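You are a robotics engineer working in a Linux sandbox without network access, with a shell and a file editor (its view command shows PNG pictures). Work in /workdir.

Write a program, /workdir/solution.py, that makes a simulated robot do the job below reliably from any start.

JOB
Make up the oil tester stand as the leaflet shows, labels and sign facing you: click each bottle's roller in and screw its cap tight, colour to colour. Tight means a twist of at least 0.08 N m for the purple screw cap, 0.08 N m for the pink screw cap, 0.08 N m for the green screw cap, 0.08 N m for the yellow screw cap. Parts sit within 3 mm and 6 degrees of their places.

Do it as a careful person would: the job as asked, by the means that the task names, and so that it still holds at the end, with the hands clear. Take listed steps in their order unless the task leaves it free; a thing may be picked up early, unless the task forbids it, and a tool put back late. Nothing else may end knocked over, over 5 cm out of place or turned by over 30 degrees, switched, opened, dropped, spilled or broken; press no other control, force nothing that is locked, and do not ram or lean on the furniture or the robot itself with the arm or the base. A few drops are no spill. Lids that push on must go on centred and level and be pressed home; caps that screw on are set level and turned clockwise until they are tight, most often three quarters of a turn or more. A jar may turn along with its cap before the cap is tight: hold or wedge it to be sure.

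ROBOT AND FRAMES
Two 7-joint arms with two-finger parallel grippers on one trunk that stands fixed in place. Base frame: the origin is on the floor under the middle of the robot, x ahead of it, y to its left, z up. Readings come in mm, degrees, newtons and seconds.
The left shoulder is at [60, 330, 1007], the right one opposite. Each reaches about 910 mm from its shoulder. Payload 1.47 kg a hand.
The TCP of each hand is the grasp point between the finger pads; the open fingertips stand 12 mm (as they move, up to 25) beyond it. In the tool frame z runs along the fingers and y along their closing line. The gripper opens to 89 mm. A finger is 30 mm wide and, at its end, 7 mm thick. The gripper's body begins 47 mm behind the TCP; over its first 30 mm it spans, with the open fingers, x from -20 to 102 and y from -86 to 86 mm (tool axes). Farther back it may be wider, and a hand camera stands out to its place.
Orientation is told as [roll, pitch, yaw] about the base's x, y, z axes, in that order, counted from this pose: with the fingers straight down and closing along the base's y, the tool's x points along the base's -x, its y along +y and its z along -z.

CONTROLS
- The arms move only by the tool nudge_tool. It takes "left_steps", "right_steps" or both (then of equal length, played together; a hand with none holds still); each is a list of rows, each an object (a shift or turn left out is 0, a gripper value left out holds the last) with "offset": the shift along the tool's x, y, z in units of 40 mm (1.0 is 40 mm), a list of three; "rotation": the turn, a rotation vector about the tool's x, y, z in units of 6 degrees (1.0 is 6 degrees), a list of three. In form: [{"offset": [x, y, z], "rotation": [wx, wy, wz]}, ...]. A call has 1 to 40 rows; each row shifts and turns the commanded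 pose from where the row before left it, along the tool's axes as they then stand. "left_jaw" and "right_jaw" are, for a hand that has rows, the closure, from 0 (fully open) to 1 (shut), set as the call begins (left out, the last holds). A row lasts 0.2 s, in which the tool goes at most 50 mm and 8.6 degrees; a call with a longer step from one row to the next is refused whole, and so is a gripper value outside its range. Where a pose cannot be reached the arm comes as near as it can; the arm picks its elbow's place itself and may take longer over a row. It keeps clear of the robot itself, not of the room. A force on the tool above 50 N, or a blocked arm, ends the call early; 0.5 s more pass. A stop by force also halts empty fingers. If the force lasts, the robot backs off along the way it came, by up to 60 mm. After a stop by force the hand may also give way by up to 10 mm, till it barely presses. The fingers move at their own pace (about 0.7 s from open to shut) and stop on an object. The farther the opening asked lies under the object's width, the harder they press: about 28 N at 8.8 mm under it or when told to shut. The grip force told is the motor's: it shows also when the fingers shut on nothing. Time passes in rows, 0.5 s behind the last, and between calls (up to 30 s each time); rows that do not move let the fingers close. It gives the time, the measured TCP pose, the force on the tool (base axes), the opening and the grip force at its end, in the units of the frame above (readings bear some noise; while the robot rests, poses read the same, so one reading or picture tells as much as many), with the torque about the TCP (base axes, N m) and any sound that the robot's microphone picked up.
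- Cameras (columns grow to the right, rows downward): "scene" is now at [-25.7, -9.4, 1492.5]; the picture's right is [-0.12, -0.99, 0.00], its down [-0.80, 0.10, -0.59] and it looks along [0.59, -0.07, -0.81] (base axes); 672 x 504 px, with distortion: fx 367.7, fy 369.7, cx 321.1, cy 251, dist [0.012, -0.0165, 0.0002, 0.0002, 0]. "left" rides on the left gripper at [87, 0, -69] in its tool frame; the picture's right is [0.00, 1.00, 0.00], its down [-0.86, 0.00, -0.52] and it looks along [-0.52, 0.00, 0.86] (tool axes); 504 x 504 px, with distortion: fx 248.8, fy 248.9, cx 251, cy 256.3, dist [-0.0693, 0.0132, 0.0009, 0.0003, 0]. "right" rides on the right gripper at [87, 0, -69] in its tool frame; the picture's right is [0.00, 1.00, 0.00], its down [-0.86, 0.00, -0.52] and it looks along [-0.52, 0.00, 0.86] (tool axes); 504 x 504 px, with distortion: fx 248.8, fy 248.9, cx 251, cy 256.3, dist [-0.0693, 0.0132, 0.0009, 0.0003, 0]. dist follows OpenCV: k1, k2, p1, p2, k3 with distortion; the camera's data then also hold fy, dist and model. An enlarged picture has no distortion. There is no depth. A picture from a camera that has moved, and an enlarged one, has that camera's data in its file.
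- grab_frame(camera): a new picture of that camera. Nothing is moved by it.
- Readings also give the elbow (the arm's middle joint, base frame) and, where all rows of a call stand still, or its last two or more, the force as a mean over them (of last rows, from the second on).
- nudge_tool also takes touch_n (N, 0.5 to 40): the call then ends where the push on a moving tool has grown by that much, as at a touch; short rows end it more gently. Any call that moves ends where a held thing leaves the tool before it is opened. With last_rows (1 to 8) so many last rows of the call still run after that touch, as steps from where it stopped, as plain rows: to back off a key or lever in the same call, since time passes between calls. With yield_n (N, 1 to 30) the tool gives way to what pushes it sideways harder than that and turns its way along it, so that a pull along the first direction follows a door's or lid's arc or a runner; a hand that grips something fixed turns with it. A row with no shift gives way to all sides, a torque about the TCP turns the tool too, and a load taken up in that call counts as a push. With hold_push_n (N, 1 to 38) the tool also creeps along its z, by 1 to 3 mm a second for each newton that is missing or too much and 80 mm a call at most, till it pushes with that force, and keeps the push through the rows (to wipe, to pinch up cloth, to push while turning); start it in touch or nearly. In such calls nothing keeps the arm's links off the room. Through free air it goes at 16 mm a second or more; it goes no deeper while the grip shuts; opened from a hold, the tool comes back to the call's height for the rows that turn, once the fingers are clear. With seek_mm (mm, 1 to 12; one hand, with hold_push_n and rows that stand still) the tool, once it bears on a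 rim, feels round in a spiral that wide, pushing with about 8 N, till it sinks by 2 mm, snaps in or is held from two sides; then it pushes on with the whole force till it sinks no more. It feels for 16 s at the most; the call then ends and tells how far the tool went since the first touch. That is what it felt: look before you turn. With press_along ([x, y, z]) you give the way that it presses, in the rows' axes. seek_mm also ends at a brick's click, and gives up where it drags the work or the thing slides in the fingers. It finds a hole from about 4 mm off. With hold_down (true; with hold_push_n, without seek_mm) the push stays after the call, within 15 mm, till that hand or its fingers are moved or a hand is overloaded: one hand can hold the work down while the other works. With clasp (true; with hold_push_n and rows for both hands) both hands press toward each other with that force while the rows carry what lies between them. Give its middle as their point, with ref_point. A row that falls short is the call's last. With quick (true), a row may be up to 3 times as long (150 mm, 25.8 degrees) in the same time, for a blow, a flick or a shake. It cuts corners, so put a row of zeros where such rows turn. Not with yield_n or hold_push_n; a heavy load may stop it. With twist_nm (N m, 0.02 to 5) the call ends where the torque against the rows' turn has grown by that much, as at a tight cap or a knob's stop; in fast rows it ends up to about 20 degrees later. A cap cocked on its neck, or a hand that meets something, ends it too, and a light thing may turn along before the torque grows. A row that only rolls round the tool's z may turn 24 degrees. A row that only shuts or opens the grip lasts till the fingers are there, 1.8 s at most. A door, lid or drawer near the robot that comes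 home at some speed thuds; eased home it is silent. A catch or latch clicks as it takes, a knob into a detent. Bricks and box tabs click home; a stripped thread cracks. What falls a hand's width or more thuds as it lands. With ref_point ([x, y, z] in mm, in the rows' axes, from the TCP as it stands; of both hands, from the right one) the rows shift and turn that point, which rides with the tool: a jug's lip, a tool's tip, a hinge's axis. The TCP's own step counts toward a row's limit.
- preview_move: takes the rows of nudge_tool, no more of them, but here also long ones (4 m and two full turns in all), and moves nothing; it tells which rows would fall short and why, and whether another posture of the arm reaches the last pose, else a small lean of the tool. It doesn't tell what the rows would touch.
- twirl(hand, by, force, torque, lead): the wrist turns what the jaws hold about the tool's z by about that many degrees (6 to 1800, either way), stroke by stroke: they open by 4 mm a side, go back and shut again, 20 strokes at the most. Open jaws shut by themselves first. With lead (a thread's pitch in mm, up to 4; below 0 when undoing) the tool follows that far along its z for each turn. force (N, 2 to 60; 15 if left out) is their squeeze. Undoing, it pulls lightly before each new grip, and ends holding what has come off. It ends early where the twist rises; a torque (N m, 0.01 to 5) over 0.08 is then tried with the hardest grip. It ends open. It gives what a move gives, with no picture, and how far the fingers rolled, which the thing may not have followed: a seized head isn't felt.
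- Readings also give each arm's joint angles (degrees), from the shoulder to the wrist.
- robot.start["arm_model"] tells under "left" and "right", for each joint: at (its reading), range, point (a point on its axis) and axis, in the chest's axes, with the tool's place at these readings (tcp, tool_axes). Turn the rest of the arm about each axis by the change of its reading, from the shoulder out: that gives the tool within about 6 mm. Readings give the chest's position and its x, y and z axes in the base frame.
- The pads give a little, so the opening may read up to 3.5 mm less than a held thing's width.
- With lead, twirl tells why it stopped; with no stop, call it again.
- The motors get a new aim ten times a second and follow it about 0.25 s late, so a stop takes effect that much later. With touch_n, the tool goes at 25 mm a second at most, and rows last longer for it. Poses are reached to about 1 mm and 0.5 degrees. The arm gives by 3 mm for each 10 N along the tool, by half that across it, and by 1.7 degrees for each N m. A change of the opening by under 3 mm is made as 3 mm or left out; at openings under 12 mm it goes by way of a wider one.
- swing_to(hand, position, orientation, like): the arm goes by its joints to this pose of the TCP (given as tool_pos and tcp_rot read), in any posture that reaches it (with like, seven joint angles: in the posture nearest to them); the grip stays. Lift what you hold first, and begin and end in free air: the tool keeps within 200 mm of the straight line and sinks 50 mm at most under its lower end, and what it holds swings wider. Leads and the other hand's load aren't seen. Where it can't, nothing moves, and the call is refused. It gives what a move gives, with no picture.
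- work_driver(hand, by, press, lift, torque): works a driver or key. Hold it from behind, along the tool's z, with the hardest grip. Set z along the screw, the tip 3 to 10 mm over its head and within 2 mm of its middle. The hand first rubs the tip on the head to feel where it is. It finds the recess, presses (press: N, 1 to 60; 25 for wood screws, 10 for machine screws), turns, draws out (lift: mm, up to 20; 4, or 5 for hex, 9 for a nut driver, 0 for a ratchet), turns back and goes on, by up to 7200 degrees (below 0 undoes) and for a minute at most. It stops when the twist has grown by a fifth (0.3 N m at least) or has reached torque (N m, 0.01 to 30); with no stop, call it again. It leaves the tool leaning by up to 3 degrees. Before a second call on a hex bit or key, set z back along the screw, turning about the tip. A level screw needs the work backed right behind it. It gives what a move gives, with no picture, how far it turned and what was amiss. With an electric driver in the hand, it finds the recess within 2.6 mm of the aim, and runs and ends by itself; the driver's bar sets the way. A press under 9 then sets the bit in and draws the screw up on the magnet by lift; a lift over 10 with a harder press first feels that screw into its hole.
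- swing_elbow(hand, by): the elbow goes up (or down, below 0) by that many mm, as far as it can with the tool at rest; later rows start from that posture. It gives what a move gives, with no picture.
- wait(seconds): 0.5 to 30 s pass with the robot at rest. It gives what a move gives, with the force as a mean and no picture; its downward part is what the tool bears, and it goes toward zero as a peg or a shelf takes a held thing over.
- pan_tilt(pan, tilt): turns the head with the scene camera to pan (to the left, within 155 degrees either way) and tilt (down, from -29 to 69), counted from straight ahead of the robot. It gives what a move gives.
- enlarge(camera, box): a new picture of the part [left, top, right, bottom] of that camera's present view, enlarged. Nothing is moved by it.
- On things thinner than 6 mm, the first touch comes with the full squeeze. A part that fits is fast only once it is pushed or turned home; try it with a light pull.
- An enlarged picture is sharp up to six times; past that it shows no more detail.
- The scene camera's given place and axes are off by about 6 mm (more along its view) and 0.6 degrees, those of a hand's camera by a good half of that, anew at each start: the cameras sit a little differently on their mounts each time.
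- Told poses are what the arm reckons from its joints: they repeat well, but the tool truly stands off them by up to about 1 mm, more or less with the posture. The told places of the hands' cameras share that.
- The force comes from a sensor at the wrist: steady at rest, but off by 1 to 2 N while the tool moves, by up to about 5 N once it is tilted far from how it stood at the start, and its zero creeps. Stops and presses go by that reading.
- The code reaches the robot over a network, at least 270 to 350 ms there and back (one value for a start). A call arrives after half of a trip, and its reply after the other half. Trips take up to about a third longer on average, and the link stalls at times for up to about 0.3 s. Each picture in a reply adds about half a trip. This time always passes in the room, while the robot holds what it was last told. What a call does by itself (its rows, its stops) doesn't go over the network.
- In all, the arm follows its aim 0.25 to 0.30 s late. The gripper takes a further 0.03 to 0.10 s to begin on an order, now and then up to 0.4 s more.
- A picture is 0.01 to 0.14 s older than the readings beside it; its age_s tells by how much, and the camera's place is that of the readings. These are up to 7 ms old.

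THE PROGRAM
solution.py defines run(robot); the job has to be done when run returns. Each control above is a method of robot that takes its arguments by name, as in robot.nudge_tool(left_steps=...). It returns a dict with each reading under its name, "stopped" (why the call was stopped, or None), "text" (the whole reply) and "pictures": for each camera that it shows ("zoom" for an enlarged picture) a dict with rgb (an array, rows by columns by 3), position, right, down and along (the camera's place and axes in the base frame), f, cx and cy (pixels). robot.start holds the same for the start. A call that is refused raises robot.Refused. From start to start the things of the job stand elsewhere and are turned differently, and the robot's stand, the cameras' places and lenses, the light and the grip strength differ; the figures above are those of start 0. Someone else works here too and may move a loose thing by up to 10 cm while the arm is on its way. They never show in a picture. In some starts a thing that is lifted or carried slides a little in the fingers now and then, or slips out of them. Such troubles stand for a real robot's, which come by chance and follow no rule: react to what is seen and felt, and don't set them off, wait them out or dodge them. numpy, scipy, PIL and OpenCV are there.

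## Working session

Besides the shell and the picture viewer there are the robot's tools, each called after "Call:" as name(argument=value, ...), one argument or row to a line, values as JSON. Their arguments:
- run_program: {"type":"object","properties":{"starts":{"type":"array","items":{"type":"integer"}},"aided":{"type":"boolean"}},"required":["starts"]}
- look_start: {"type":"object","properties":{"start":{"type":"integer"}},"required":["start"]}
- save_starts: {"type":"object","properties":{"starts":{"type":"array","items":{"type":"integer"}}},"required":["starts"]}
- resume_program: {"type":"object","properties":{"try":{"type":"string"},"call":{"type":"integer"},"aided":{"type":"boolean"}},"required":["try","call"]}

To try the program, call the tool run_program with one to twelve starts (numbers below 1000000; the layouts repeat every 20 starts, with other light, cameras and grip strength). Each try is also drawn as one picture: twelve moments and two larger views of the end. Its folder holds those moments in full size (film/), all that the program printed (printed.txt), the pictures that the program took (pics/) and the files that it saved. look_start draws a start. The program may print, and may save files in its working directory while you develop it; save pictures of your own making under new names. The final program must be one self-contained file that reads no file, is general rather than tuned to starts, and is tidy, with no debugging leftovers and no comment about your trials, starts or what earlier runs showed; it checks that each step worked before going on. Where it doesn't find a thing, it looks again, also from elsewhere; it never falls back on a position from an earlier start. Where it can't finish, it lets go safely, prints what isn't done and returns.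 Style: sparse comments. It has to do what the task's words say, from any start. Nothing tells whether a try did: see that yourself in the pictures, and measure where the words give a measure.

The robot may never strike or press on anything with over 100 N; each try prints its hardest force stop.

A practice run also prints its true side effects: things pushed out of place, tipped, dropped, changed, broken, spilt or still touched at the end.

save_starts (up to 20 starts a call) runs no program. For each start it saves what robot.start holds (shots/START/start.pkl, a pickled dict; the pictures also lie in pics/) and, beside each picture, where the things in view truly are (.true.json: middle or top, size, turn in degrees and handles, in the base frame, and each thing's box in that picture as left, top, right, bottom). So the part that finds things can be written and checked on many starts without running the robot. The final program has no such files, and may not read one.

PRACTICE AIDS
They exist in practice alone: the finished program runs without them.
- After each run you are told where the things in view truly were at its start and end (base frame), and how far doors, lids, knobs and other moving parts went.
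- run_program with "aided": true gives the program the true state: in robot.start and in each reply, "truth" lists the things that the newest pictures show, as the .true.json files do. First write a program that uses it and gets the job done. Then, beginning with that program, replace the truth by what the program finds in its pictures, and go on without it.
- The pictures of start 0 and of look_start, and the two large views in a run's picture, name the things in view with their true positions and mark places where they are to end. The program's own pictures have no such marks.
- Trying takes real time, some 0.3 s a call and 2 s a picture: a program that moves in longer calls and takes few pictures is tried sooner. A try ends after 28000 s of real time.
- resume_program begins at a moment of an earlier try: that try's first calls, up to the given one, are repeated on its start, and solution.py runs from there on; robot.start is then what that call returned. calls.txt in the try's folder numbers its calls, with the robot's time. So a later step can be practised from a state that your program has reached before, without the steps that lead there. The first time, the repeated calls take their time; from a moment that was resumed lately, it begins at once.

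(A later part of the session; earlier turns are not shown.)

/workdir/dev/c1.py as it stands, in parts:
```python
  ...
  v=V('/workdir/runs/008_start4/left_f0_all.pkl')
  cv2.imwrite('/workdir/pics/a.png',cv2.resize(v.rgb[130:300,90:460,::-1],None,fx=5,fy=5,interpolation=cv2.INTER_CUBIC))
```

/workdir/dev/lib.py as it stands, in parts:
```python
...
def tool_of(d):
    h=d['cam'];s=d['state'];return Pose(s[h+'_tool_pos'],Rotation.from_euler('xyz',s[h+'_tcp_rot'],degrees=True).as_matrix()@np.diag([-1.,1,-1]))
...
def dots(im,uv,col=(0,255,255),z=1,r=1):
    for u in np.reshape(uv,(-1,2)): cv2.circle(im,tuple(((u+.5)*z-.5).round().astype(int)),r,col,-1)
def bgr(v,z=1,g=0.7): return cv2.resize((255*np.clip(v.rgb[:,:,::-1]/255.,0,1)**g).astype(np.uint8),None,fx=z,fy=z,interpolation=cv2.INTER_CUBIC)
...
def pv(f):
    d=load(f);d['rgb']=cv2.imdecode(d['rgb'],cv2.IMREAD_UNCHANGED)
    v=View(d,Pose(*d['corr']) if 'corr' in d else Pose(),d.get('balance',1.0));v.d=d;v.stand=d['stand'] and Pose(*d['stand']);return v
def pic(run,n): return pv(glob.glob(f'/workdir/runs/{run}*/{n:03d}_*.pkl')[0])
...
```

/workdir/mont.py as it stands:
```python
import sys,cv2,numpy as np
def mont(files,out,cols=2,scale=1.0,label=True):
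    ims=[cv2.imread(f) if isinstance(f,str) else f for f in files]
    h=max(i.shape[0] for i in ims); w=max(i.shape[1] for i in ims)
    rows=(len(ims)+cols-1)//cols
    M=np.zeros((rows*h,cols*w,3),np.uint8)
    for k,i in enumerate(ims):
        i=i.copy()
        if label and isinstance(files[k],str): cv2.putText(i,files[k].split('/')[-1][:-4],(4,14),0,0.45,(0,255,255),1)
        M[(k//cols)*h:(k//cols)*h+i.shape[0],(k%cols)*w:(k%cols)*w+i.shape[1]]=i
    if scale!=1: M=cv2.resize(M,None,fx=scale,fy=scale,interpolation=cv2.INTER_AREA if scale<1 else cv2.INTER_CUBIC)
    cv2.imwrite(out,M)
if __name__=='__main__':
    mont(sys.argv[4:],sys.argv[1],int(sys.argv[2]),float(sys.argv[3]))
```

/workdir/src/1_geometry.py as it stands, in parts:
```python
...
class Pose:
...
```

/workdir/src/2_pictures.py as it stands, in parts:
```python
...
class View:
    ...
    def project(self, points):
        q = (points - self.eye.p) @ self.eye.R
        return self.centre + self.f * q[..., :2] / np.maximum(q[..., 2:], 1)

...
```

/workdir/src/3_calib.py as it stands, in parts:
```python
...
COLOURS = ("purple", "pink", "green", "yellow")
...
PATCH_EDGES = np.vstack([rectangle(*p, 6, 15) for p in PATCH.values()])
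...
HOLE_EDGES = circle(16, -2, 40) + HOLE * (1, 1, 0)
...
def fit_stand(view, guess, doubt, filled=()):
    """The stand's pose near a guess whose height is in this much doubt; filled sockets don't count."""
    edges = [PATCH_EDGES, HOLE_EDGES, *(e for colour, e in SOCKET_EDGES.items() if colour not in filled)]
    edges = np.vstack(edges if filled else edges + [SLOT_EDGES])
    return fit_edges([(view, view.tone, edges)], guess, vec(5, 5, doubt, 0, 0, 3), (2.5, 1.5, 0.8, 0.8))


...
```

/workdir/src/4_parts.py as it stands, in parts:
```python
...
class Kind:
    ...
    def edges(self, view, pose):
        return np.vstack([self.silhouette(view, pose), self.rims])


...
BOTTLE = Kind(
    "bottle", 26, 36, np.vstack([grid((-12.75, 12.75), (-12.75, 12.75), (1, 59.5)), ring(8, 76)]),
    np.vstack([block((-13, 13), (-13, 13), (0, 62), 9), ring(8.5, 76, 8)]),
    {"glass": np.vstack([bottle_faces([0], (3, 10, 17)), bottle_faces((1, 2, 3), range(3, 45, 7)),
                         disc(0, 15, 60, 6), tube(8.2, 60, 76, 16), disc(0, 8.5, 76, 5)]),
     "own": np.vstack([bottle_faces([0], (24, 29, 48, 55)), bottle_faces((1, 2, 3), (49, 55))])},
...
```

Call:
run_program(
  starts=[64,65,66,67,68,69,70,71,72,73,74,75],
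)

```text
start 64: the program ran to its end; ended at 1519 s after 720 calls; force stops 0; side effects: none; picture: runs/044_start64/film.png
truly, at the start (base frame, mm): calm blend bottle middle [732.0, -200.0, 787.0], turned -76.0 degrees; love blend bottle middle [735.0, -275.0, 787.0], turned -112.0 degrees; luck blend bottle middle [732.0, 220.0, 787.0], turned -99.0 degrees; joy blend bottle middle [735.0, 295.0, 787.0], turned -63.0 degrees; oil sign middle [809.0, 255.0, 813.0], turned -90.0 degrees; scent strip holder middle [802.0, -235.0, 788.0], turned 0.0 degrees; purple roller middle [602.0, 225.0, 764.0], turned 0.0 degrees; purple screw cap middle [665.0, -270.0, 766.0], turned 0.0 degrees; pink roller middle [602.0, -260.0, 764.0], turned 0.0 degrees; pink screw cap middle [665.0, 220.0, 766.0], turned 0.0 degrees; green roller middle [602.0, -205.0, 764.0], turned 0.0 degrees; green screw cap middle [665.0, 290.0, 766.0], turned 0.0 degrees; yellow roller middle [602.0, 280.0, 764.0], turned 0.0 degrees; yellow screw cap middle [665.0, -200.0, 766.0], turned 0.0 degrees; door middle [0.0, -672.0, 999.0], turned to 0.0 degrees (shut 0.0, open 100.0)
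truly, at the end (base frame, mm): calm blend bottle middle [721.0, 125.0, 797.0], turned -93.0 degrees; love blend bottle middle [720.0, 67.0, 797.0], turned -92.0 degrees; luck blend bottle middle [720.0, 9.0, 797.0], turned -92.0 degrees; joy blend bottle middle [720.0, -49.0, 797.0], turned -92.0 degrees; oil sign middle [777.0, 37.0, 825.0], turned -90.0 degrees; scent strip holder middle [732.0, -109.0, 804.0], turned 74.0 degrees; purple roller middle [721.0, 125.0, 839.0], turned -20.0 degrees; purple screw cap middle [721.0, 125.0, 839.0], turned 77.0 degrees; pink screw cap middle [720.0, 67.0, 839.0], turned 36.0 degrees; green screw cap middle [720.0, 9.0, 839.0], turned 31.0 degrees; yellow roller middle [720.0, -49.0, 839.0], turned -32.0 degrees; yellow screw cap middle [720.0, -49.0, 839.0], turned 81.0 degrees; moon t-shirt middle [785.0, 531.0, 775.0], its own corners (two of the hem, then the upper outer ends) [[810.0, 471.0, 741.0], [763.0, 522.0, 741.0], [797.0, 635.0, 742.0], [825.0, 555.0, 741.0]], the middle of its top edge [806.0, 547.0, 817.0], 17% lying open; oil work board middle [703.0, 10.0, 753.0], turned -90.0 degrees; tester stand middle [738.0, 10.0, 764.0], turned -90.0 degrees
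truly, parts that move: door turns from 0 (shut) to 100 (open) degrees: 0 at the start, 0 to 0 on the way, 0 at the end
 end t1519 calls 720 pics 114 real 831

start 65: the program ran to its end; ended at 1488 s after 712 calls; force stops 0; side effects: none; picture: runs/044_start65/film.png
truly, at the start (base frame, mm): calm blend bottle middle [732.0, -200.0, 787.0], turned -76.0 degrees; love blend bottle middle [735.0, -275.0, 787.0], turned -112.0 degrees; luck blend bottle middle [732.0, 220.0, 787.0], turned -99.0 degrees; joy blend bottle middle [735.0, 295.0, 787.0], turned -63.0 degrees; oil sign middle [809.0, 255.0, 813.0], turned -90.0 degrees; scent strip holder middle [802.0, -235.0, 788.0], turned 0.0 degrees; purple roller middle [602.0, 225.0, 764.0], turned 0.0 degrees; purple screw cap middle [665.0, -270.0, 766.0], turned 0.0 degrees; pink roller middle [602.0, -260.0, 764.0], turned 0.0 degrees; pink screw cap middle [665.0, 220.0, 766.0], turned 0.0 degrees; green roller middle [602.0, -205.0, 764.0], turned 0.0 degrees; green screw cap middle [665.0, 290.0, 766.0], turned 0.0 degrees; yellow roller middle [602.0, 280.0, 764.0], turned 0.0 degrees; yellow screw cap middle [665.0, -200.0, 766.0], turned 0.0 degrees; door middle [0.0, -672.0, 999.0], turned to 0.0 degrees (shut 0.0, open 100.0)
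truly, at the end (base frame, mm): calm blend bottle middle [721.0, 124.0, 797.0], turned -92.0 degrees; love blend bottle middle [721.0, 66.0, 797.0], turned -93.0 degrees; luck blend bottle middle [721.0, 8.0, 797.0], turned -93.0 degrees; joy blend bottle middle [721.0, -50.0, 797.0], turned -92.0 degrees; oil sign middle [778.0, 36.0, 825.0], turned -90.0 degrees; scent strip holder middle [734.0, -111.0, 804.0], turned 75.0 degrees; purple roller middle [721.0, 124.0, 839.0], turned -20.0 degrees; purple screw cap middle [721.0, 124.0, 839.0], turned 77.0 degrees; pink roller middle [721.0, 66.0, 839.0], turned 29.0 degrees; pink screw cap middle [721.0, 66.0, 839.0], turned 35.0 degrees; green roller middle [721.0, 8.0, 839.0], turned 48.0 degrees; green screw cap middle [721.0, 8.0, 839.0], turned 32.0 degrees; yellow roller middle [721.0, -50.0, 839.0], turned -32.0 degrees; yellow screw cap middle [721.0, -50.0, 839.0], turned 80.0 degrees; moon t-shirt middle [785.0, 531.0, 775.0], its own corners (two of the hem, then the upper outer ends) [[810.0, 471.0, 741.0], [763.0, 522.0, 741.0], [797.0, 635.0, 742.0], [825.0, 555.0, 741.0]], the middle of its top edge [806.0, 547.0, 817.0], 17% lying open; oil work board middle [703.0, 10.0, 753.0], turned -90.0 degrees
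truly, parts that move: door turns from 0 (shut) to 100 (open) degrees: 0 at the start, 0 to 0 on the way, 0 at the end
 end t1488 calls 712 pics 114 real 839

start 66: the program ran to its end; ended at 1496 s after 698 calls; force stops 0; side effects: none; picture: runs/044_start66/film.png
truly, at the start (base frame, mm): calm blend bottle middle [732.0, -200.0, 787.0], turned -76.0 degrees; love blend bottle middle [735.0, -275.0, 787.0], turned -112.0 degrees; luck blend bottle middle [732.0, 220.0, 787.0], turned -99.0 degrees; joy blend bottle middle [735.0, 295.0, 787.0], turned -63.0 degrees; oil sign middle [809.0, 255.0, 813.0], turned -90.0 degrees; scent strip holder middle [802.0, -235.0, 788.0], turned 0.0 degrees; purple roller middle [602.0, 225.0, 764.0], turned 0.0 degrees; purple screw cap middle [665.0, -270.0, 766.0], turned 0.0 degrees; pink roller middle [602.0, -260.0, 764.0], turned 0.0 degrees; pink screw cap middle [665.0, 220.0, 766.0], turned 0.0 degrees; green roller middle [602.0, -205.0, 764.0], turned 0.0 degrees; green screw cap middle [665.0, 290.0, 766.0], turned 0.0 degrees; yellow roller middle [602.0, 280.0, 764.0], turned 0.0 degrees; yellow screw cap middle [665.0, -200.0, 766.0], turned 0.0 degrees
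truly, at the end (base frame, mm): calm blend bottle middle [722.0, 124.0, 797.0], turned -92.0 degrees; love blend bottle middle [722.0, 66.0, 797.0], turned -92.0 degrees; luck blend bottle middle [722.0, 8.0, 797.0], turned -92.0 degrees; joy blend bottle middle [722.0, -50.0, 797.0], turned -92.0 degrees; oil sign middle [779.0, 37.0, 825.0], turned -90.0 degrees; scent strip holder middle [735.0, -111.0, 804.0], turned 75.0 degrees; purple roller middle [722.0, 124.0, 839.0], turned 70.0 degrees; purple screw cap middle [722.0, 124.0, 839.0], turned 77.0 degrees; pink roller middle [722.0, 66.0, 839.0], turned 29.0 degrees; pink screw cap middle [722.0, 66.0, 839.0], turned 36.0 degrees; green roller middle [722.0, 8.0, 839.0], turned 25.0 degrees; green screw cap middle [722.0, 8.0, 839.0], turned 32.0 degrees; yellow roller middle [722.0, -50.0, 839.0], turned -32.0 degrees; yellow screw cap middle [722.0, -50.0, 839.0], turned 81.0 degrees; moon t-shirt middle [785.0, 531.0, 775.0], its own corners (two of the hem, then the upper outer ends) [[810.0, 471.0, 741.0], [763.0, 522.0, 741.0], [797.0, 635.0, 742.0], [825.0, 555.0, 741.0]], the middle of its top edge [806.0, 547.0, 817.0], 17% lying open; oil work board middle [703.0, 10.0, 753.0], turned -90.0 degrees
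 end t1496 calls 698 pics 109 real 809

start 67: the program ran to its end; ended at 1589 s after 823 calls; force stops 0; side effects: none; picture: runs/044_start67/film.png
truly, at the start (base frame, mm): calm blend bottle middle [732.0, -200.0, 787.0], turned -76.0 degrees; love blend bottle middle [735.0, -275.0, 787.0], turned -112.0 degrees; luck blend bottle middle [732.0, 220.0, 787.0], turned -99.0 degrees; joy blend bottle middle [735.0, 295.0, 787.0], turned -63.0 degrees; oil sign middle [809.0, 255.0, 813.0], turned -90.0 degrees; scent strip holder middle [802.0, -235.0, 788.0], turned 0.0 degrees; purple roller middle [602.0, 225.0, 764.0], turned 0.0 degrees; purple screw cap middle [665.0, -270.0, 766.0], turned 0.0 degrees; pink roller middle [602.0, -260.0, 764.0], turned 0.0 degrees; pink screw cap middle [665.0, 220.0, 766.0], turned 0.0 degrees; green roller middle [602.0, -205.0, 764.0], turned 0.0 degrees; green screw cap middle [665.0, 290.0, 766.0], turned 0.0 degrees; yellow roller middle [602.0, 280.0, 764.0], turned 0.0 degrees; yellow screw cap middle [665.0, -200.0, 766.0], turned 0.0 degrees; door middle [0.0, -672.0, 999.0], turned to 0.0 degrees (shut 0.0, open 100.0)
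truly, at the end (base frame, mm): calm blend bottle middle [721.0, 125.0, 797.0], turned -93.0 degrees; love blend bottle middle [721.0, 67.0, 797.0], turned -93.0 degrees; luck blend bottle middle [721.0, 9.0, 797.0], turned -92.0 degrees; joy blend bottle middle [721.0, -49.0, 797.0], turned -92.0 degrees; oil sign middle [777.0, 38.0, 825.0], turned -90.0 degrees; scent strip holder middle [734.0, -106.0, 804.0], turned 75.0 degrees; purple roller middle [721.0, 125.0, 839.0], turned -20.0 degrees; purple screw cap middle [721.0, 125.0, 839.0], turned 77.0 degrees; pink screw cap middle [721.0, 67.0, 839.0], turned 35.0 degrees; green roller middle [721.0, 9.0, 839.0], turned 25.0 degrees; green screw cap middle [721.0, 9.0, 839.0], turned 31.0 degrees; yellow roller middle [721.0, -49.0, 839.0], turned -32.0 degrees; yellow screw cap middle [721.0, -49.0, 839.0], turned 81.0 degrees; moon t-shirt middle [785.0, 531.0, 775.0], its own corners (two of the hem, then the upper outer ends) [[810.0, 471.0, 741.0], [763.0, 522.0, 741.0], [797.0, 635.0, 742.0], [825.0, 555.0, 741.0]], the middle of its top edge [806.0, 547.0, 817.0], 17% lying open; oil work board middle [703.0, 10.0, 753.0], turned -90.0 degrees; tester stand middle [739.0, 10.0, 764.0], turned -90.0 degrees
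truly, parts that move: door turns from 0 (shut) to 100 (open) degrees: 0 at the start, 0 to 0 on the way, 0 at the end
 end t1588 calls 823 pics 134 real 876

start 68: the program ran to its end; ended at 1528 s after 746 calls; force stops 0; side effects: none; picture: runs/044_start68/film.png
truly, at the start (base frame, mm): calm blend bottle middle [732.0, -200.0, 787.0], turned -76.0 degrees; love blend bottle middle [735.0, -275.0, 787.0], turned -112.0 degrees; luck blend bottle middle [732.0, 220.0, 787.0], turned -99.0 degrees; joy blend bottle middle [735.0, 295.0, 787.0], turned -63.0 degrees; oil sign middle [809.0, 255.0, 813.0], turned -90.0 degrees; scent strip holder middle [802.0, -235.0, 788.0], turned 0.0 degrees; purple roller middle [602.0, 225.0, 764.0], turned 0.0 degrees; purple screw cap middle [665.0, -270.0, 766.0], turned 0.0 degrees; pink roller middle [602.0, -260.0, 764.0], turned 0.0 degrees; pink screw cap middle [665.0, 220.0, 766.0], turned 0.0 degrees; green roller middle [602.0, -205.0, 764.0], turned 0.0 degrees; green screw cap middle [665.0, 290.0, 766.0], turned 0.0 degrees; yellow roller middle [602.0, 280.0, 764.0], turned 0.0 degrees; yellow screw cap middle [665.0, -200.0, 766.0], turned 0.0 degrees; door middle [0.0, -672.0, 999.0], turned to 0.0 degrees (shut 0.0, open 100.0); oil work board middle [702.0, 10.0, 753.0], turned -90.0 degrees
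truly, at the end (base frame, mm): calm blend bottle middle [721.0, 124.0, 797.0], turned -92.0 degrees; love blend bottle middle [721.0, 66.0, 797.0], turned -92.0 degrees; luck blend bottle middle [721.0, 8.0, 797.0], turned -92.0 degrees; joy blend bottle middle [720.0, -50.0, 797.0], turned -93.0 degrees; oil sign middle [777.0, 37.0, 825.0], turned -90.0 degrees; scent strip holder middle [733.0, -109.0, 804.0], turned 75.0 degrees; purple roller middle [721.0, 124.0, 839.0], turned -20.0 degrees; purple screw cap middle [721.0, 124.0, 839.0], turned 77.0 degrees; pink screw cap middle [721.0, 66.0, 839.0], turned 36.0 degrees; green screw cap middle [721.0, 8.0, 839.0], turned 32.0 degrees; yellow roller middle [720.0, -50.0, 839.0], turned -33.0 degrees; yellow screw cap middle [720.0, -50.0, 839.0], turned 80.0 degrees; moon t-shirt middle [785.0, 531.0, 775.0], its own corners (two of the hem, then the upper outer ends) [[810.0, 471.0, 741.0], [763.0, 522.0, 741.0], [797.0, 635.0, 742.0], [825.0, 555.0, 741.0]], the middle of its top edge [806.0, 547.0, 817.0], 17% lying open; oil work board middle [703.0, 10.0, 753.0], turned -90.0 degrees; tester stand middle [739.0, 9.0, 764.0], turned -90.0 degrees
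truly, parts that move: door turns from 0 (shut) to 100 (open) degrees: 0 at the start, 0 to 0 on the way, 0 at the end
 end t1528 calls 746 pics 116 real 851

start 69: the program ran to its end; ended at 1545 s after 756 calls; force stops 0; side effects: none; picture: runs/044_start69/film.png
truly, at the start (base frame, mm): calm blend bottle middle [732.0, -200.0, 787.0], turned -76.0 degrees; love blend bottle middle [735.0, -275.0, 787.0], turned -112.0 degrees; luck blend bottle middle [732.0, 220.0, 787.0], turned -99.0 degrees; joy blend bottle middle [735.0, 295.0, 787.0], turned -63.0 degrees; oil sign middle [809.0, 255.0, 813.0], turned -90.0 degrees; scent strip holder middle [802.0, -235.0, 788.0], turned 0.0 degrees; purple roller middle [602.0, 225.0, 764.0], turned 0.0 degrees; purple screw cap middle [665.0, -270.0, 766.0], turned 0.0 degrees; pink roller middle [602.0, -260.0, 764.0], turned 0.0 degrees; pink screw cap middle [665.0, 220.0, 766.0], turned 0.0 degrees; green roller middle [602.0, -205.0, 764.0], turned 0.0 degrees; green screw cap middle [665.0, 290.0, 766.0], turned 0.0 degrees; yellow roller middle [602.0, 280.0, 764.0], turned 0.0 degrees; yellow screw cap middle [665.0, -200.0, 766.0], turned 0.0 degrees; door middle [0.0, -672.0, 999.0], turned to 0.0 degrees (shut 0.0, open 100.0)
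truly, at the end (base frame, mm): calm blend bottle middle [721.0, 125.0, 797.0], turned -93.0 degrees; love blend bottle middle [721.0, 67.0, 797.0], turned -92.0 degrees; luck blend bottle middle [721.0, 9.0, 797.0], turned -92.0 degrees; joy blend bottle middle [720.0, -49.0, 797.0], turned -92.0 degrees; oil sign middle [777.0, 38.0, 825.0], turned -90.0 degrees; scent strip holder middle [734.0, -106.0, 804.0], turned 75.0 degrees; purple roller middle [721.0, 125.0, 839.0], turned -20.0 degrees; purple screw cap middle [721.0, 125.0, 839.0], turned 83.0 degrees; pink roller middle [721.0, 67.0, 839.0], turned 29.0 degrees; pink screw cap middle [721.0, 67.0, 839.0], turned 36.0 degrees; green roller middle [721.0, 9.0, 839.0], turned 25.0 degrees; green screw cap middle [721.0, 9.0, 839.0], turned 32.0 degrees; yellow roller middle [720.0, -49.0, 839.0], turned -31.0 degrees; yellow screw cap middle [720.0, -49.0, 839.0], turned 81.0 degrees; moon t-shirt middle [785.0, 531.0, 775.0], its own corners (two of the hem, then the upper outer ends) [[810.0, 471.0, 741.0], [763.0, 522.0, 741.0], [797.0, 635.0, 742.0], [825.0, 555.0, 741.0]], the middle of its top edge [806.0, 547.0, 817.0], 17% lying open; oil work board middle [703.0, 10.0, 753.0], turned -90.0 degrees
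truly, parts that move: door turns from 0 (shut) to 100 (open) degrees: 0 at the start, 0 to 0 on the way, 0 at the end
[purple-cap p75: the grip missed]  end t1545 calls 756 pics 122 real 852

start 70: the program ran to its end; ended at 1439 s after 683 calls; force stops 0; side effects: none; picture: runs/044_start70/film.png
truly, at the start (base frame, mm): calm blend bottle middle [732.0, -200.0, 787.0], turned -76.0 degrees; love blend bottle middle [735.0, -275.0, 787.0], turned -112.0 degrees; luck blend bottle middle [732.0, 220.0, 787.0], turned -99.0 degrees; joy blend bottle middle [735.0, 295.0, 787.0], turned -63.0 degrees; oil sign middle [809.0, 255.0, 813.0], turned -90.0 degrees; scent strip holder middle [802.0, -235.0, 788.0], turned 0.0 degrees; purple roller middle [602.0, 225.0, 764.0], turned 0.0 degrees; purple screw cap middle [665.0, -270.0, 766.0], turned 0.0 degrees; pink roller middle [602.0, -260.0, 764.0], turned 0.0 degrees; pink screw cap middle [665.0, 220.0, 766.0], turned 0.0 degrees; green roller middle [602.0, -205.0, 764.0], turned 0.0 degrees; green screw cap middle [665.0, 290.0, 766.0], turned 0.0 degrees; yellow roller middle [602.0, 280.0, 764.0], turned 0.0 degrees; yellow screw cap middle [665.0, -200.0, 766.0], turned 0.0 degrees; oil work board middle [702.0, 10.0, 753.0], turned -90.0 degrees; tester stand middle [737.0, 10.0, 764.0], turned -90.0 degrees
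truly, at the end (base frame, mm): calm blend bottle middle [720.0, 125.0, 797.0], turned -92.0 degrees; love blend bottle middle [720.0, 67.0, 797.0], turned -92.0 degrees; luck blend bottle middle [720.0, 9.0, 797.0], turned -93.0 degrees; joy blend bottle middle [720.0, -49.0, 797.0], turned -92.0 degrees; oil sign middle [777.0, 39.0, 825.0], turned -90.0 degrees; scent strip holder middle [731.0, -107.0, 804.0], turned 75.0 degrees; purple roller middle [720.0, 125.0, 839.0], turned -20.0 degrees; purple screw cap middle [720.0, 125.0, 839.0], turned 77.0 degrees; pink screw cap middle [720.0, 67.0, 839.0], turned 36.0 degrees; green roller middle [720.0, 9.0, 839.0], turned 25.0 degrees; green screw cap middle [720.0, 9.0, 839.0], turned 31.0 degrees; yellow roller middle [720.0, -49.0, 839.0], turned -32.0 degrees; yellow screw cap middle [720.0, -49.0, 839.0], turned 81.0 degrees; moon t-shirt middle [785.0, 531.0, 775.0], its own corners (two of the hem, then the upper outer ends) [[810.0, 471.0, 741.0], [763.0, 522.0, 741.0], [797.0, 635.0, 742.0], [825.0, 555.0, 741.0]], the middle of its top edge [806.0, 547.0, 817.0], 17% lying open; oil work board middle [702.0, 10.0, 753.0], turned -90.0 degrees; tester stand middle [738.0, 10.0, 764.0], turned -90.0 degrees
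 end t1439 calls 683 pics 110 real 794

start 71: the program ran to its end; ended at 1685 s after 774 calls; force stops 0; side effects: none; picture: runs/044_start71/film.png
truly, at the start (base frame, mm): calm blend bottle middle [732.0, -200.0, 787.0], turned -76.0 degrees; love blend bottle middle [735.0, -275.0, 787.0], turned -112.0 degrees; luck blend bottle middle [732.0, 220.0, 787.0], turned -99.0 degrees; joy blend bottle middle [735.0, 295.0, 787.0], turned -63.0 degrees; oil sign middle [809.0, 255.0, 813.0], turned -90.0 degrees; scent strip holder middle [802.0, -235.0, 788.0], turned 0.0 degrees; purple roller middle [602.0, 225.0, 764.0], turned 0.0 degrees; purple screw cap middle [665.0, -270.0, 766.0], turned 0.0 degrees; pink roller middle [602.0, -260.0, 764.0], turned 0.0 degrees; pink screw cap middle [665.0, 220.0, 766.0], turned 0.0 degrees; green roller middle [602.0, -205.0, 764.0], turned 0.0 degrees; green screw cap middle [665.0, 290.0, 766.0], turned 0.0 degrees; yellow roller middle [602.0, 280.0, 764.0], turned 0.0 degrees; yellow screw cap middle [665.0, -200.0, 766.0], turned 0.0 degrees; oil work board middle [702.0, 10.0, 753.0], turned -90.0 degrees; tester stand middle [737.0, 10.0, 764.0], turned -90.0 degrees
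truly, at the end (base frame, mm): calm blend bottle middle [720.0, 124.0, 797.0], turned -92.0 degrees; love blend bottle middle [720.0, 67.0, 797.0], turned -93.0 degrees; luck blend bottle middle [719.0, 8.0, 797.0], turned -92.0 degrees; joy blend bottle middle [719.0, -49.0, 797.0], turned -93.0 degrees; oil sign middle [776.0, 36.0, 825.0], turned -90.0 degrees; scent strip holder middle [731.0, -107.0, 804.0], turned 74.0 degrees; purple roller middle [720.0, 124.0, 839.0], turned -20.0 degrees; purple screw cap middle [720.0, 124.0, 839.0], turned 78.0 degrees; pink roller middle [720.0, 67.0, 839.0], turned 28.0 degrees; pink screw cap middle [720.0, 67.0, 839.0], turned 38.0 degrees; green roller middle [719.0, 8.0, 839.0], turned 25.0 degrees; green screw cap middle [719.0, 8.0, 839.0], turned 32.0 degrees; yellow roller middle [719.0, -49.0, 839.0], turned -32.0 degrees; yellow screw cap middle [719.0, -49.0, 839.0], turned 80.0 degrees; moon t-shirt middle [785.0, 531.0, 775.0], its own corners (two of the hem, then the upper outer ends) [[810.0, 471.0, 741.0], [763.0, 522.0, 741.0], [797.0, 635.0, 742.0], [825.0, 555.0, 741.0]], the middle of its top edge [806.0, 547.0, 817.0], 17% lying open; oil work board middle [702.0, 10.0, 753.0], turned -90.0 degrees
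[green-bottle p35: the held thing left th]  end t1685 calls 774 pics 120 real 920

start 72: the program ran to its end; ended at 1404 s after 669 calls; force stops 0; side effects: none; picture: runs/044_start72/film.png
truly, at the start (base frame, mm): calm blend bottle middle [732.0, -200.0, 787.0], turned -76.0 degrees; love blend bottle middle [735.0, -275.0, 787.0], turned -112.0 degrees; luck blend bottle middle [732.0, 220.0, 787.0], turned -99.0 degrees; joy blend bottle middle [735.0, 295.0, 787.0], turned -63.0 degrees; oil sign middle [809.0, 255.0, 813.0], turned -90.0 degrees; scent strip holder middle [802.0, -235.0, 788.0], turned 0.0 degrees; purple roller middle [602.0, 225.0, 764.0], turned 0.0 degrees; purple screw cap middle [665.0, -270.0, 766.0], turned 0.0 degrees; pink roller middle [602.0, -260.0, 764.0], turned 0.0 degrees; pink screw cap middle [665.0, 220.0, 766.0], turned 0.0 degrees; green roller middle [602.0, -205.0, 764.0], turned 0.0 degrees; green screw cap middle [665.0, 290.0, 766.0], turned 0.0 degrees; yellow roller middle [602.0, 280.0, 764.0], turned 0.0 degrees; yellow screw cap middle [665.0, -200.0, 766.0], turned 0.0 degrees; door middle [0.0, -672.0, 999.0], turned to 0.0 degrees (shut 0.0, open 100.0)
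truly, at the end (base frame, mm): calm blend bottle middle [721.0, 125.0, 797.0], turned -92.0 degrees; love blend bottle middle [721.0, 67.0, 797.0], turned -93.0 degrees; luck blend bottle middle [720.0, 9.0, 797.0], turned -92.0 degrees; joy blend bottle middle [720.0, -49.0, 797.0], turned -93.0 degrees; oil sign middle [777.0, 38.0, 825.0], turned -90.0 degrees; scent strip holder middle [734.0, -107.0, 804.0], turned 75.0 degrees; purple roller middle [721.0, 125.0, 839.0], turned -19.0 degrees; purple screw cap middle [721.0, 125.0, 839.0], turned 77.0 degrees; pink roller middle [721.0, 67.0, 839.0], turned 28.0 degrees; pink screw cap middle [721.0, 67.0, 839.0], turned 36.0 degrees; green roller middle [720.0, 9.0, 839.0], turned 25.0 degrees; green screw cap middle [720.0, 9.0, 839.0], turned 32.0 degrees; yellow roller middle [720.0, -49.0, 839.0], turned -32.0 degrees; yellow screw cap middle [720.0, -49.0, 839.0], turned 80.0 degrees; moon t-shirt middle [785.0, 531.0, 775.0], its own corners (two of the hem, then the upper outer ends) [[810.0, 471.0, 741.0], [763.0, 522.0, 741.0], [797.0, 635.0, 742.0], [825.0, 555.0, 741.0]], the middle of its top edge [806.0, 547.0, 817.0], 17% lying open; oil work board middle [702.0, 10.0, 753.0], turned -90.0 degrees
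truly, parts that move: door turns from 0 (shut) to 100 (open) degrees: 0 at the start, 0 to 0 on the way, 0 at the end
 end t1404 calls 669 pics 108 real 770

start 73: the program ran to its end; ended at 1824 s after 915 calls; force stops 0; side effects: none; picture: runs/044_start73/film.png
truly, at the start (base frame, mm): calm blend bottle middle [732.0, -200.0, 787.0], turned -76.0 degrees; love blend bottle middle [735.0, -275.0, 787.0], turned -112.0 degrees; luck blend bottle middle [732.0, 220.0, 787.0], turned -99.0 degrees; joy blend bottle middle [735.0, 295.0, 787.0], turned -63.0 degrees; oil sign middle [809.0, 255.0, 813.0], turned -90.0 degrees; scent strip holder middle [802.0, -235.0, 788.0], turned 0.0 degrees; purple roller middle [602.0, 225.0, 764.0], turned 0.0 degrees; purple screw cap middle [665.0, -270.0, 766.0], turned 0.0 degrees; pink roller middle [602.0, -260.0, 764.0], turned 0.0 degrees; pink screw cap middle [665.0, 220.0, 766.0], turned 0.0 degrees; green roller middle [602.0, -205.0, 764.0], turned 0.0 degrees; green screw cap middle [665.0, 290.0, 766.0], turned 0.0 degrees; yellow roller middle [602.0, 280.0, 764.0], turned 0.0 degrees; yellow screw cap middle [665.0, -200.0, 766.0], turned 0.0 degrees; oil work board middle [702.0, 10.0, 753.0], turned -90.0 degrees; tester stand middle [737.0, 10.0, 764.0], turned -90.0 degrees
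truly, at the end (base frame, mm): calm blend bottle middle [722.0, 125.0, 797.0], turned -92.0 degrees; love blend bottle middle [722.0, 67.0, 797.0], turned -92.0 degrees; luck blend bottle middle [722.0, 8.0, 797.0], turned -92.0 degrees; joy blend bottle middle [721.0, -49.0, 797.0], turned -92.0 degrees; oil sign middle [778.0, 38.0, 825.0], turned -90.0 degrees; scent strip holder middle [736.0, -109.0, 804.0], turned 75.0 degrees; purple roller middle [722.0, 125.0, 839.0], turned 25.0 degrees; purple screw cap middle [722.0, 125.0, 839.0], turned 77.0 degrees; pink roller middle [722.0, 67.0, 839.0], turned 28.0 degrees; pink screw cap middle [722.0, 67.0, 839.0], turned 35.0 degrees; green roller middle [722.0, 8.0, 839.0], turned 25.0 degrees; green screw cap middle [722.0, 8.0, 839.0], turned 32.0 degrees; yellow roller middle [721.0, -49.0, 839.0], turned -32.0 degrees; yellow screw cap middle [721.0, -49.0, 839.0], turned 81.0 degrees; moon t-shirt middle [785.0, 531.0, 775.0], its own corners (two of the hem, then the upper outer ends) [[810.0, 471.0, 741.0], [763.0, 522.0, 741.0], [797.0, 635.0, 742.0], [825.0, 555.0, 741.0]], the middle of its top edge [806.0, 547.0, 817.0], 17% lying open; oil work board middle [703.0, 10.0, 753.0], turned -90.0 degrees
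[yellow-bottle p62: it won't go in]  end t1823 calls 915 pics 150 real 973

start 74: the program ran to its end; ended at 1493 s after 702 calls; force stops 0; side effects: none; picture: runs/044_start74/film.png
truly, at the start (base frame, mm): calm blend bottle middle [732.0, -200.0, 787.0], turned -76.0 degrees; love blend bottle middle [735.0, -275.0, 787.0], turned -112.0 degrees; luck blend bottle middle [732.0, 220.0, 787.0], turned -99.0 degrees; joy blend bottle middle [735.0, 295.0, 787.0], turned -63.0 degrees; oil sign middle [809.0, 255.0, 813.0], turned -90.0 degrees; scent strip holder middle [802.0, -235.0, 788.0], turned 0.0 degrees; purple roller middle [602.0, 225.0, 764.0], turned 0.0 degrees; purple screw cap middle [665.0, -270.0, 766.0], turned 0.0 degrees; pink roller middle [602.0, -260.0, 764.0], turned 0.0 degrees; pink screw cap middle [665.0, 220.0, 766.0], turned 0.0 degrees; green roller middle [602.0, -205.0, 764.0], turned 0.0 degrees; green screw cap middle [665.0, 290.0, 766.0], turned 0.0 degrees; yellow roller middle [602.0, 280.0, 764.0], turned 0.0 degrees; yellow screw cap middle [665.0, -200.0, 766.0], turned 0.0 degrees; oil work board middle [702.0, 10.0, 753.0], turned -90.0 degrees; tester stand middle [737.0, 10.0, 764.0], turned -90.0 degrees
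truly, at the end (base frame, mm): calm blend bottle middle [721.0, 125.0, 797.0], turned -92.0 degrees; love blend bottle middle [721.0, 67.0, 797.0], turned -93.0 degrees; luck blend bottle middle [721.0, 9.0, 797.0], turned -93.0 degrees; joy blend bottle middle [720.0, -49.0, 797.0], turned -92.0 degrees; oil sign middle [777.0, 38.0, 825.0], turned -90.0 degrees; scent strip holder middle [734.0, -107.0, 804.0], turned 75.0 degrees; purple roller middle [721.0, 125.0, 839.0], turned -20.0 degrees; purple screw cap middle [721.0, 125.0, 839.0], turned 78.0 degrees; pink roller middle [721.0, 67.0, 839.0], turned 28.0 degrees; pink screw cap middle [721.0, 67.0, 839.0], turned 36.0 degrees; green roller middle [721.0, 9.0, 839.0], turned 25.0 degrees; green screw cap middle [721.0, 9.0, 839.0], turned 32.0 degrees; yellow roller middle [720.0, -49.0, 839.0], turned -32.0 degrees; yellow screw cap middle [720.0, -49.0, 839.0], turned 81.0 degrees; moon t-shirt middle [785.0, 531.0, 775.0], its own corners (two of the hem, then the upper outer ends) [[810.0, 471.0, 741.0], [763.0, 522.0, 741.0], [797.0, 635.0, 742.0], [825.0, 555.0, 741.0]], the middle of its top edge [806.0, 547.0, 817.0], 17% lying open; oil work board middle [703.0, 10.0, 753.0], turned -90.0 degrees
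 end t1493 calls 702 pics 114 real 804

start 75: the program ran to its end; ended at 1534 s after 705 calls; force stops 0; side effects: none; picture: runs/044_start75/film.png
truly, at the start (base frame, mm): calm blend bottle middle [732.0, -200.0, 787.0], turned -76.0 degrees; love blend bottle middle [735.0, -275.0, 787.0], turned -112.0 degrees; luck blend bottle middle [732.0, 220.0, 787.0], turned -99.0 degrees; joy blend bottle middle [735.0, 295.0, 787.0], turned -63.0 degrees; oil sign middle [809.0, 255.0, 813.0], turned -90.0 degrees; scent strip holder middle [802.0, -235.0, 788.0], turned 0.0 degrees; purple roller middle [602.0, 225.0, 764.0], turned 0.0 degrees; purple screw cap middle [665.0, -270.0, 766.0], turned 0.0 degrees; pink roller middle [602.0, -260.0, 764.0], turned 0.0 degrees; pink screw cap middle [665.0, 220.0, 766.0], turned 0.0 degrees; green roller middle [602.0, -205.0, 764.0], turned 0.0 degrees; green screw cap middle [665.0, 290.0, 766.0], turned 0.0 degrees; yellow roller middle [602.0, 280.0, 764.0], turned 0.0 degrees; yellow screw cap middle [665.0, -200.0, 766.0], turned 0.0 degrees; door middle [0.0, -672.0, 999.0], turned to 0.0 degrees (shut 0.0, open 100.0)
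truly, at the end (base frame, mm): calm blend bottle middle [721.0, 124.0, 797.0], turned -92.0 degrees; love blend bottle middle [721.0, 67.0, 797.0], turned -92.0 degrees; luck blend bottle middle [721.0, 9.0, 797.0], turned -93.0 degrees; joy blend bottle middle [721.0, -49.0, 797.0], turned -93.0 degrees; oil sign middle [778.0, 37.0, 825.0], turned -90.0 degrees; scent strip holder middle [734.0, -109.0, 804.0], turned 74.0 degrees; purple roller middle [721.0, 124.0, 839.0], turned -19.0 degrees; purple screw cap middle [721.0, 124.0, 839.0], turned 77.0 degrees; pink screw cap middle [721.0, 67.0, 839.0], turned 36.0 degrees; green screw cap middle [721.0, 9.0, 839.0], turned 31.0 degrees; yellow roller middle [721.0, -49.0, 839.0], turned -55.0 degrees; yellow screw cap middle [721.0, -49.0, 839.0], turned 81.0 degrees; moon t-shirt middle [785.0, 531.0, 775.0], its own corners (two of the hem, then the upper outer ends) [[810.0, 471.0, 741.0], [763.0, 522.0, 741.0], [797.0, 635.0, 742.0], [825.0, 555.0, 741.0]], the middle of its top edge [806.0, 547.0, 817.0], 17% lying open; oil work board middle [703.0, 10.0, 753.0], turned -90.0 degrees; tester stand middle [739.0, 10.0, 764.0], turned -90.0 degrees
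truly, parts that move: door turns from 0 (shut) to 100 (open) degrees: 0 at the start, 0 to 0 on the way, 0 at the end
 end t1534 calls 705 pics 112 real 871
```

```bash
cd /workdir; for d in runs/044_*; do echo -n "$d "; awk '/^== holder/{f=1} /^== sign/{f=0} f&&/sight_place|seat |inspect/{sub(/^ *[a-z_]* c[0-9]* p[0-9]*/,""); printf "%s |", substr($0,1,32)} /fit_sign/{last=$0} END{print substr(last,20,70)}' $d/log.txt; done; awk '/^== yellow bottle/{f=1} /^== purple roller/{f=0} f' runs/044_start73/log.txt | grep -v survey | cut -c1-175 | head -60
```

```text
runs/044_start64  [ 731.1 -109.   764.8]  | None rest [0.3 0.2 0.6] | P[ 730.1 -109.5  764.8] yaw74.5 |4 P[778.5  36.7 763.4] yaw-0.1 axis[-1.6  0.1 57.3] 
runs/044_start65  [ 734.5 -109.6  764.9]  | None rest [ 0.2 -0.1 -0. ] | P[ 734.8 -111.3  764.9] yaw74.9 |4 P[780.3  36.7 763.5] yaw0.3 axis[-1.5 -0.  57.3] 
runs/044_start66  [ 735.4 -110.3  764.6]  | None rest [-0.2  0.1  0.1] | P[ 736.1 -112.1  764.6] yaw74.8 |9 P[780.2  37.2 763.2] yaw0.4 axis[-1.5  0.1 57.3] 
runs/044_start67  [ 734.9 -105.5  765.3]  | None rest [-0.8 -0.4  0.8] | P[ 735.2 -104.2  765.3] yaw74.6 |4 P[777.7  36.6 762.7] yaw0.1 axis[-1.8  0.1 57.3] 
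runs/044_start68  [ 733.1 -109.5  765.5]  | None rest [ 0.7  0.2 -0.3] | P[ 732.5 -110.   765.5] yaw75.0 |6 P[779.7  36.  763.6] yaw0.3 axis[-2.   0.2 57.3] 
runs/044_start69  [ 734.1 -106.3  764.4]  | None rest [-0.3  0.  -0.1] | P[ 734.5 -105.1  764.4] yaw74.5 |2 P[779.5  38.8 763.2] yaw-0.2 axis[-1.3  0.  57.3] 
runs/044_start70  [ 731.1 -107.7  764.3]  | None rest [0.1 0.2 0.1] | P[ 730.  -107.3  764.3] yaw74.8 |0 P[777.9  37.9 763.1] yaw0.1 axis[-1.4  0.  57.3] 
runs/044_start71  [ 730.4 -107.7  764.2]  | None rest [ 0.9  0.8 -0. ] | P[ 729.8 -106.6  764.2] yaw74.6 |0 P[777.9  36.1 763.5] yaw0.1 axis[-1.6  0.  57.3] 
runs/044_start72  [ 733.5 -107.4  763.9]  | None rest [-0.2  0.5 -0.1] | P[ 733.9 -106.5  763.9] yaw74.7 |8 P[778.   38.1 763. ] yaw0.3 axis[-1.5  0.  57.3] 
runs/044_start73  [ 735.2 -109.8  764.3]  | None rest [-0.1  0.2  0.1] | P[ 736.3 -111.2  764.3] yaw74.7 |0 P[780.   37.7 763.6] yaw0.1 axis[-1.7  0.1 57.3] 
runs/044_start74  [ 732.  -106.1  762.8]  | None rest [ 0.9  0.4 -0.4] | P[ 732.9 -105.   762.8] yaw74.6 |4 P[778.8  38.1 762. ] yaw0.1 axis[-1.7 -0.1 57.3] 
runs/044_start75  [ 733.9 -109.7  764.6]  | None rest [ 0.6  0.6 -0.2] | P[ 734.2 -110.7  764.6] yaw74.6 |2 P[779.5  36.9 762.5] yaw0.1 axis[-1.5  0.  57.3] 
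== yellow bottle t 274.2 stand P[737.7   9.6 778.3] yaw0.0 axis[ 0.   0.  57.3]
  label_mark c148 p43 0.8567317 
  find_label c148 p43 P[735.3 294.6 749.2] yaw30.0 axis[ 0.   0.  57.3] 
  locate c148 p43 P[735.3 294.6 749.2] yaw30.0 axis[ 0.   0.  57.3] 
  choose c148 p43 plan left h48 pick[30. 31.] place[-0.2 31. ] spot[720.1 -49.7 758.3] open40 
  pinpoint c150 p44 P[735.6 295.2 749.2] yaw27.2 axis[ 0.   0.  57.3] 
  follow_slide c162 p45 P[-48.8  -0.   64.4] yaw-0.0 axis[ 39.3   0.  -41.7] exp P[-24.7  -0.   53.1] yaw-0.0 axis[ 29.5   0.  -49.1]
  sight_place c163 p46 [719.1 -48.7 758.3] 
   c167 t326 l [710.1, -49.2, 858.2] [0.3, 43.2, -179.9] F [-0.7, 0.0, 0.8] w 25.9 stopped in row 8 (left hand): the force on the tool changed by as much 
  follow_slide c169 p47 P[-48.6  -0.   64.6] yaw-0.0 axis[ 39.3   0.  -41.7] exp P[-48.8  -0.   64.4] yaw-0.0 axis[ 39.3   0.  -41.7]
   c174 t336 l [710.0, -49.3, 858.1] [0.2, 43.2, -179.9] F [-0.4, -0.1, 0.2] w 25.9 stopped in row 6 (left hand): the force on the tool changed by as much 
  follow_slide c176 p48 P[-48.6   0.   64.6] yaw-0.0 axis[ 39.3   0.  -41.7] exp P[-48.6  -0.   64.6] yaw-0.0 axis[ 39.3   0.  -41.7]
   c180 t344 l [712.5, -49.3, 859.2] [0.2, 43.4, -179.9] F [1.0, 0.1, 1.0] w 25.9 stopped in row 5 (left hand): the force on the tool changed by as much 
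  follow_slide c182 p49 P[-48.5   0.   64.6] yaw-0.0 axis[ 39.3   0.  -41.7] exp P[-48.6   0.   64.6] yaw-0.0 axis[ 39.3   0.  -41.7]
   c187 t354 l [709.9, -48.8, 857.8] [0.1, 43.2, -180.0] F [-1.2, 0.6, 1.3] w 25.9 stopped in row 6 (left hand): the force on the tool changed by as much 
  follow_slide c189 p50 P[-48.5   0.   64.6] yaw-0.0 axis[ 39.3   0.  -41.7] exp P[-48.5   0.   64.6] yaw-0.0 axis[ 39.3   0.  -41.7]
   c194 t364 l [709.7, -47.7, 857.8] [0.0, 43.5, -179.9] F [-0.3, -0.1, 0.9] w 25.9 stopped in row 6 (left hand): the force on the tool changed by as much 
  follow_slide c196 p51 P[-48.5   0.   64.7] yaw-0.0 axis[ 39.3   0.  -41.7] exp P[-48.5   0.   64.6] yaw-0.0 axis[ 39.3   0.  -41.7]
   c201 t373 l [708.5, -48.7, 857.3] [0.5, 43.6, -179.9] F [-0.7, 0.0, 0.7] w 25.9 stopped in row 6 (left hand): the force on the tool changed by as much 
  follow_slide c203 p52 P[-48.5   0.   64.7] yaw-0.0 axis[ 39.3   0.  -41.7] exp P[-48.5   0.   64.7] yaw-0.0 axis[ 39.3   0.  -41.7]
   c208 t383 l [709.6, -50.3, 857.8] [0.3, 43.4, 179.9] F [-0.2, 0.4, 1.0] w 25.9 stopped in row 5 (left hand): the force on the tool changed by as much 
  follow_slide c210 p53 P[-48.5  -0.   64.7] yaw-0.0 axis[ 39.3   0.  -41.7] exp P[-48.5   0.   64.7] yaw-0.0 axis[ 39.3   0.  -41.7]
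   c215 t393 l [710.4, -50.6, 858.2] [0.3, 43.3, 179.9] F [-0.1, 0.1, 0.8] w 25.9 stopped in row 5 (left hand): the force on the tool changed by as much 
  follow_slide c217 p54 P[-48.5   0.   64.7] yaw-0.0 axis[ 39.3   0.  -41.7] exp P[-48.5  -0.   64.7] yaw-0.0 axis[ 39.3   0.  -41.7]
   c220 t400 l [713.0, -48.9, 859.1] [0.3, 43.7, -180.0] F [0.0, -0.3, 1.1] w 25.9 stopped in row 6 (left hand): the force on the tool changed by as much 
  follow_slide c222 p55 P[-48.5   0.   64.7] yaw-0.0 axis[ 39.3   0.  -41.7] exp P[-48.5   0.   64.7] yaw-0.0 axis[ 39.3   0.  -41.7]
   c227 t410 l [711.7, -47.6, 858.9] [0.1, 43.3, -179.9] F [-0.3, 0.0, 1.0] w 25.9 stopped in row 6 (left hand): the force on the tool changed by as much 
  follow_slide c229 p56 P[-48.5  -0.   64.7] yaw-0.0 axis[ 39.3   0.  -41.7] exp P[-48.5   0.   64.7] yaw-0.0 axis[ 39.3   0.  -41.7]
   c234 t419 l [710.4, -46.5, 858.0] [0.1, 43.3, -180.0] F [-0.3, -0.4, 0.6] w 25.9 stopped in row 6 (left hand): the force on the tool changed by as much 
  follow_slide c236 p57 P[-48.5   0.   64.6] yaw-0.0 axis[ 39.3   0.  -41.7] exp P[-48.5  -0.   64.7] yaw-0.0 axis[ 39.3   0.  -41.7]
   c240 t428 l [707.8, -47.6, 856.9] [0.4, 43.3, -179.8] F [0.2, -1.1, 0.3] w 25.9 stopped in row 6 (left hand): the force on the tool changed by as much 
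  follow_slide c242 p58 P[-48.5   0.   64.6] yaw-0.0 axis[ 39.3   0.  -41.7] exp P[-48.5   0.   64.6] yaw-0.0 axis[ 39.3   0.  -41.7]
   c247 t438 l [706.3, -49.3, 856.0] [0.1, 43.5, -179.9] F [-0.6, 0.1, 0.9] w 25.9 stopped in row 5 (left hand): the force on the tool changed by as much 
  follow_slide c249 p59 P[-48.5   0.   64.6] yaw-0.0 axis[ 39.3   0.  -41.7] exp P[-48.5   0.   64.6] yaw-0.0 axis[ 39.3   0.  -41.7]
   c252 t444 l [708.8, -50.7, 857.5] [-0.1, 43.6, 179.8] F [0.3, 2.3, 0.8] w 25.9 stopped in row 5 (left hand): the force on the tool changed by as much 
  follow_slide c254 p60 P[-48.5   0.   64.7] yaw-0.0 axis[ 39.3   0.  -41.7] exp P[-48.5   0.   64.6] yaw-0.0 axis[ 39.3   0.  -41.7]
   c259 t454 l [710.1, -51.4, 858.9] [0.7, 43.1, -179.7] F [0.4, 0.4, 0.9] w 25.9 stopped in row 5 (left hand): the force on the tool changed by as much 
  follow_slide c261 p61 P[-48.5   0.   64.7] yaw-0.0 axis[ 39.3   0.  -41.7] exp P[-48.5   0.   64.7] yaw-0.0 axis[ 39.3   0.  -41.7]
   c266 t464 l [713.2, -51.7, 859.5] [0.5, 43.3, -179.8] F [0.6, 0.0, 0.7] w 25.9 stopped in row 6 (left hand): the force on the tool changed by as much 
  follow_slide c268 p62 P[-48.6   0.   64.6] yaw-0.0 axis[ 39.3   0.  -41.7] exp P[-48.5   0.   64.7] yaw-0.0 axis[ 39.3   0.  -41.7]
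  seat SETBACK it won't go in
  fit SETBACK it won't go in
   c274 t481 l [727.4, 290.3, 829.3] [0.4, 43.2, -152.4] F [-0.1, -0.1, 0.4] w 25.9 stopped in row 10 (left hand): the force on the tool changed by as muc 
== yellow bottle t 490.1 stand P[738.3   9.2 778.3] yaw-0.2 axis[ 0.   0.  57.3]
  locate c283 p64 P[749.8 298.  761. ] yaw-20.6 axis[-51.5 -25.1   0. ] 
  choose c283 p64 plan left h30 pick[26. 25.  0.] place[90. 25.] spot[626.6 135.4 761.3] open41.500000000000014 
  pinpoint c285 p65 P[749.  298.7 761. ] yaw-20.6 axis[-51.5 -25.1   0. ] 
   c296 t527 l [626.3, 96.0, 778.4] [-0.4, 25.0, -90.2] F [0.2, -0.4, 0.7] w 25.9 stopped in row 10 (left hand): the force on the tool changed by as muc 
  rearrange c298 p65 None 
  fit c298 p65 False 
== yellow bottle t 530.1 stand P[738.7   9.2 778.3] yaw-0.2 axis[ 0.   0.  57.3]
  locate c304 p67 P[630.5 133.3 761. ] yaw0.0 axis[  0.  -57.3   0. ] 
  choose c304 p67 plan left h45 pick[-90. -30.] place[-90.  60.] spot[626.6  99.4 748.3] open41.5 
  pinpoint c306 p68 P[625.3 133.3 761. ] yaw0.0 axis[  0.  -57.3   0. ] 
   c317 t575 l [626.8, 117.4, 805.4] [-0.3, 60.0, 89.6] F [-0.1, -0.7, 0.2] w 25.9 stopped in row 10 (left hand): the force on the tool changed by as muc 
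  rearrange c319 p68 None 
  fit c319 p68 False 
== yellow bottle t 578.6 stand P[738.5   9.  778.3] yaw-0.2 axis[ 0.   0.  57.3]
  label_mark c349 p79 -0.9273671 
  label_mark c351 p80 0.96351403 
```

```bash
cd /workdir/dev; python3 - <<'E'
from lib import *
ims=[]
for n in (45,47):
    v=pic('044_start73',n); d=v.d
    tool=tool_of(d); mount=Pose(*d['mount']); corr=Pose(*d['corr'])
    v.eye=mount@corr
    held=Pose(*d['held'])
    im=bgr(v,1)
    if n==47: dots(im,v.project(held(BOTTLE.edges(v,held)[:,0])))
    ims.append(im)
for run in ('044_start67','044_start70','044_start66','044_start64'):
    f=glob.glob(f'/workdir/runs/{run}/*holder_sight_place.pkl')[0]
    v=pv(f); st,share=fit_stand(v,v.stand,1,list(COLOURS)); print(run,v.stand.p,v.stand.yaw,st.p,st.yaw,share)
    im=bgr(v,1); dots(im,v.project(st(np.vstack([PATCH_EDGES,HOLE_EDGES])[:,0]))); ims.append(im)
mont(ims,'/workdir/pics/a.png',3)
E
```

```text
044_start67 [739.72  11.46 779.28] -0.3732233940612092 [740.29  12.45 780.98] -0.17104198846525656 0.8854166666666666
044_start70 [738.1   10.12 778.34] -0.18023503848951775 [736.21  10.33 778.82] -0.07364588714634923 0.8854166666666666
044_start66 [739.81   8.7  778.63] -0.15426870169834736 [740.37   7.71 778.41] 0.025770423752189582 0.8958333333333334
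044_start64 [737.91   9.81 778.79] -0.5137162310871213 [736.59   8.96 778.65] -0.23991929758153197 0.8854166666666666
```

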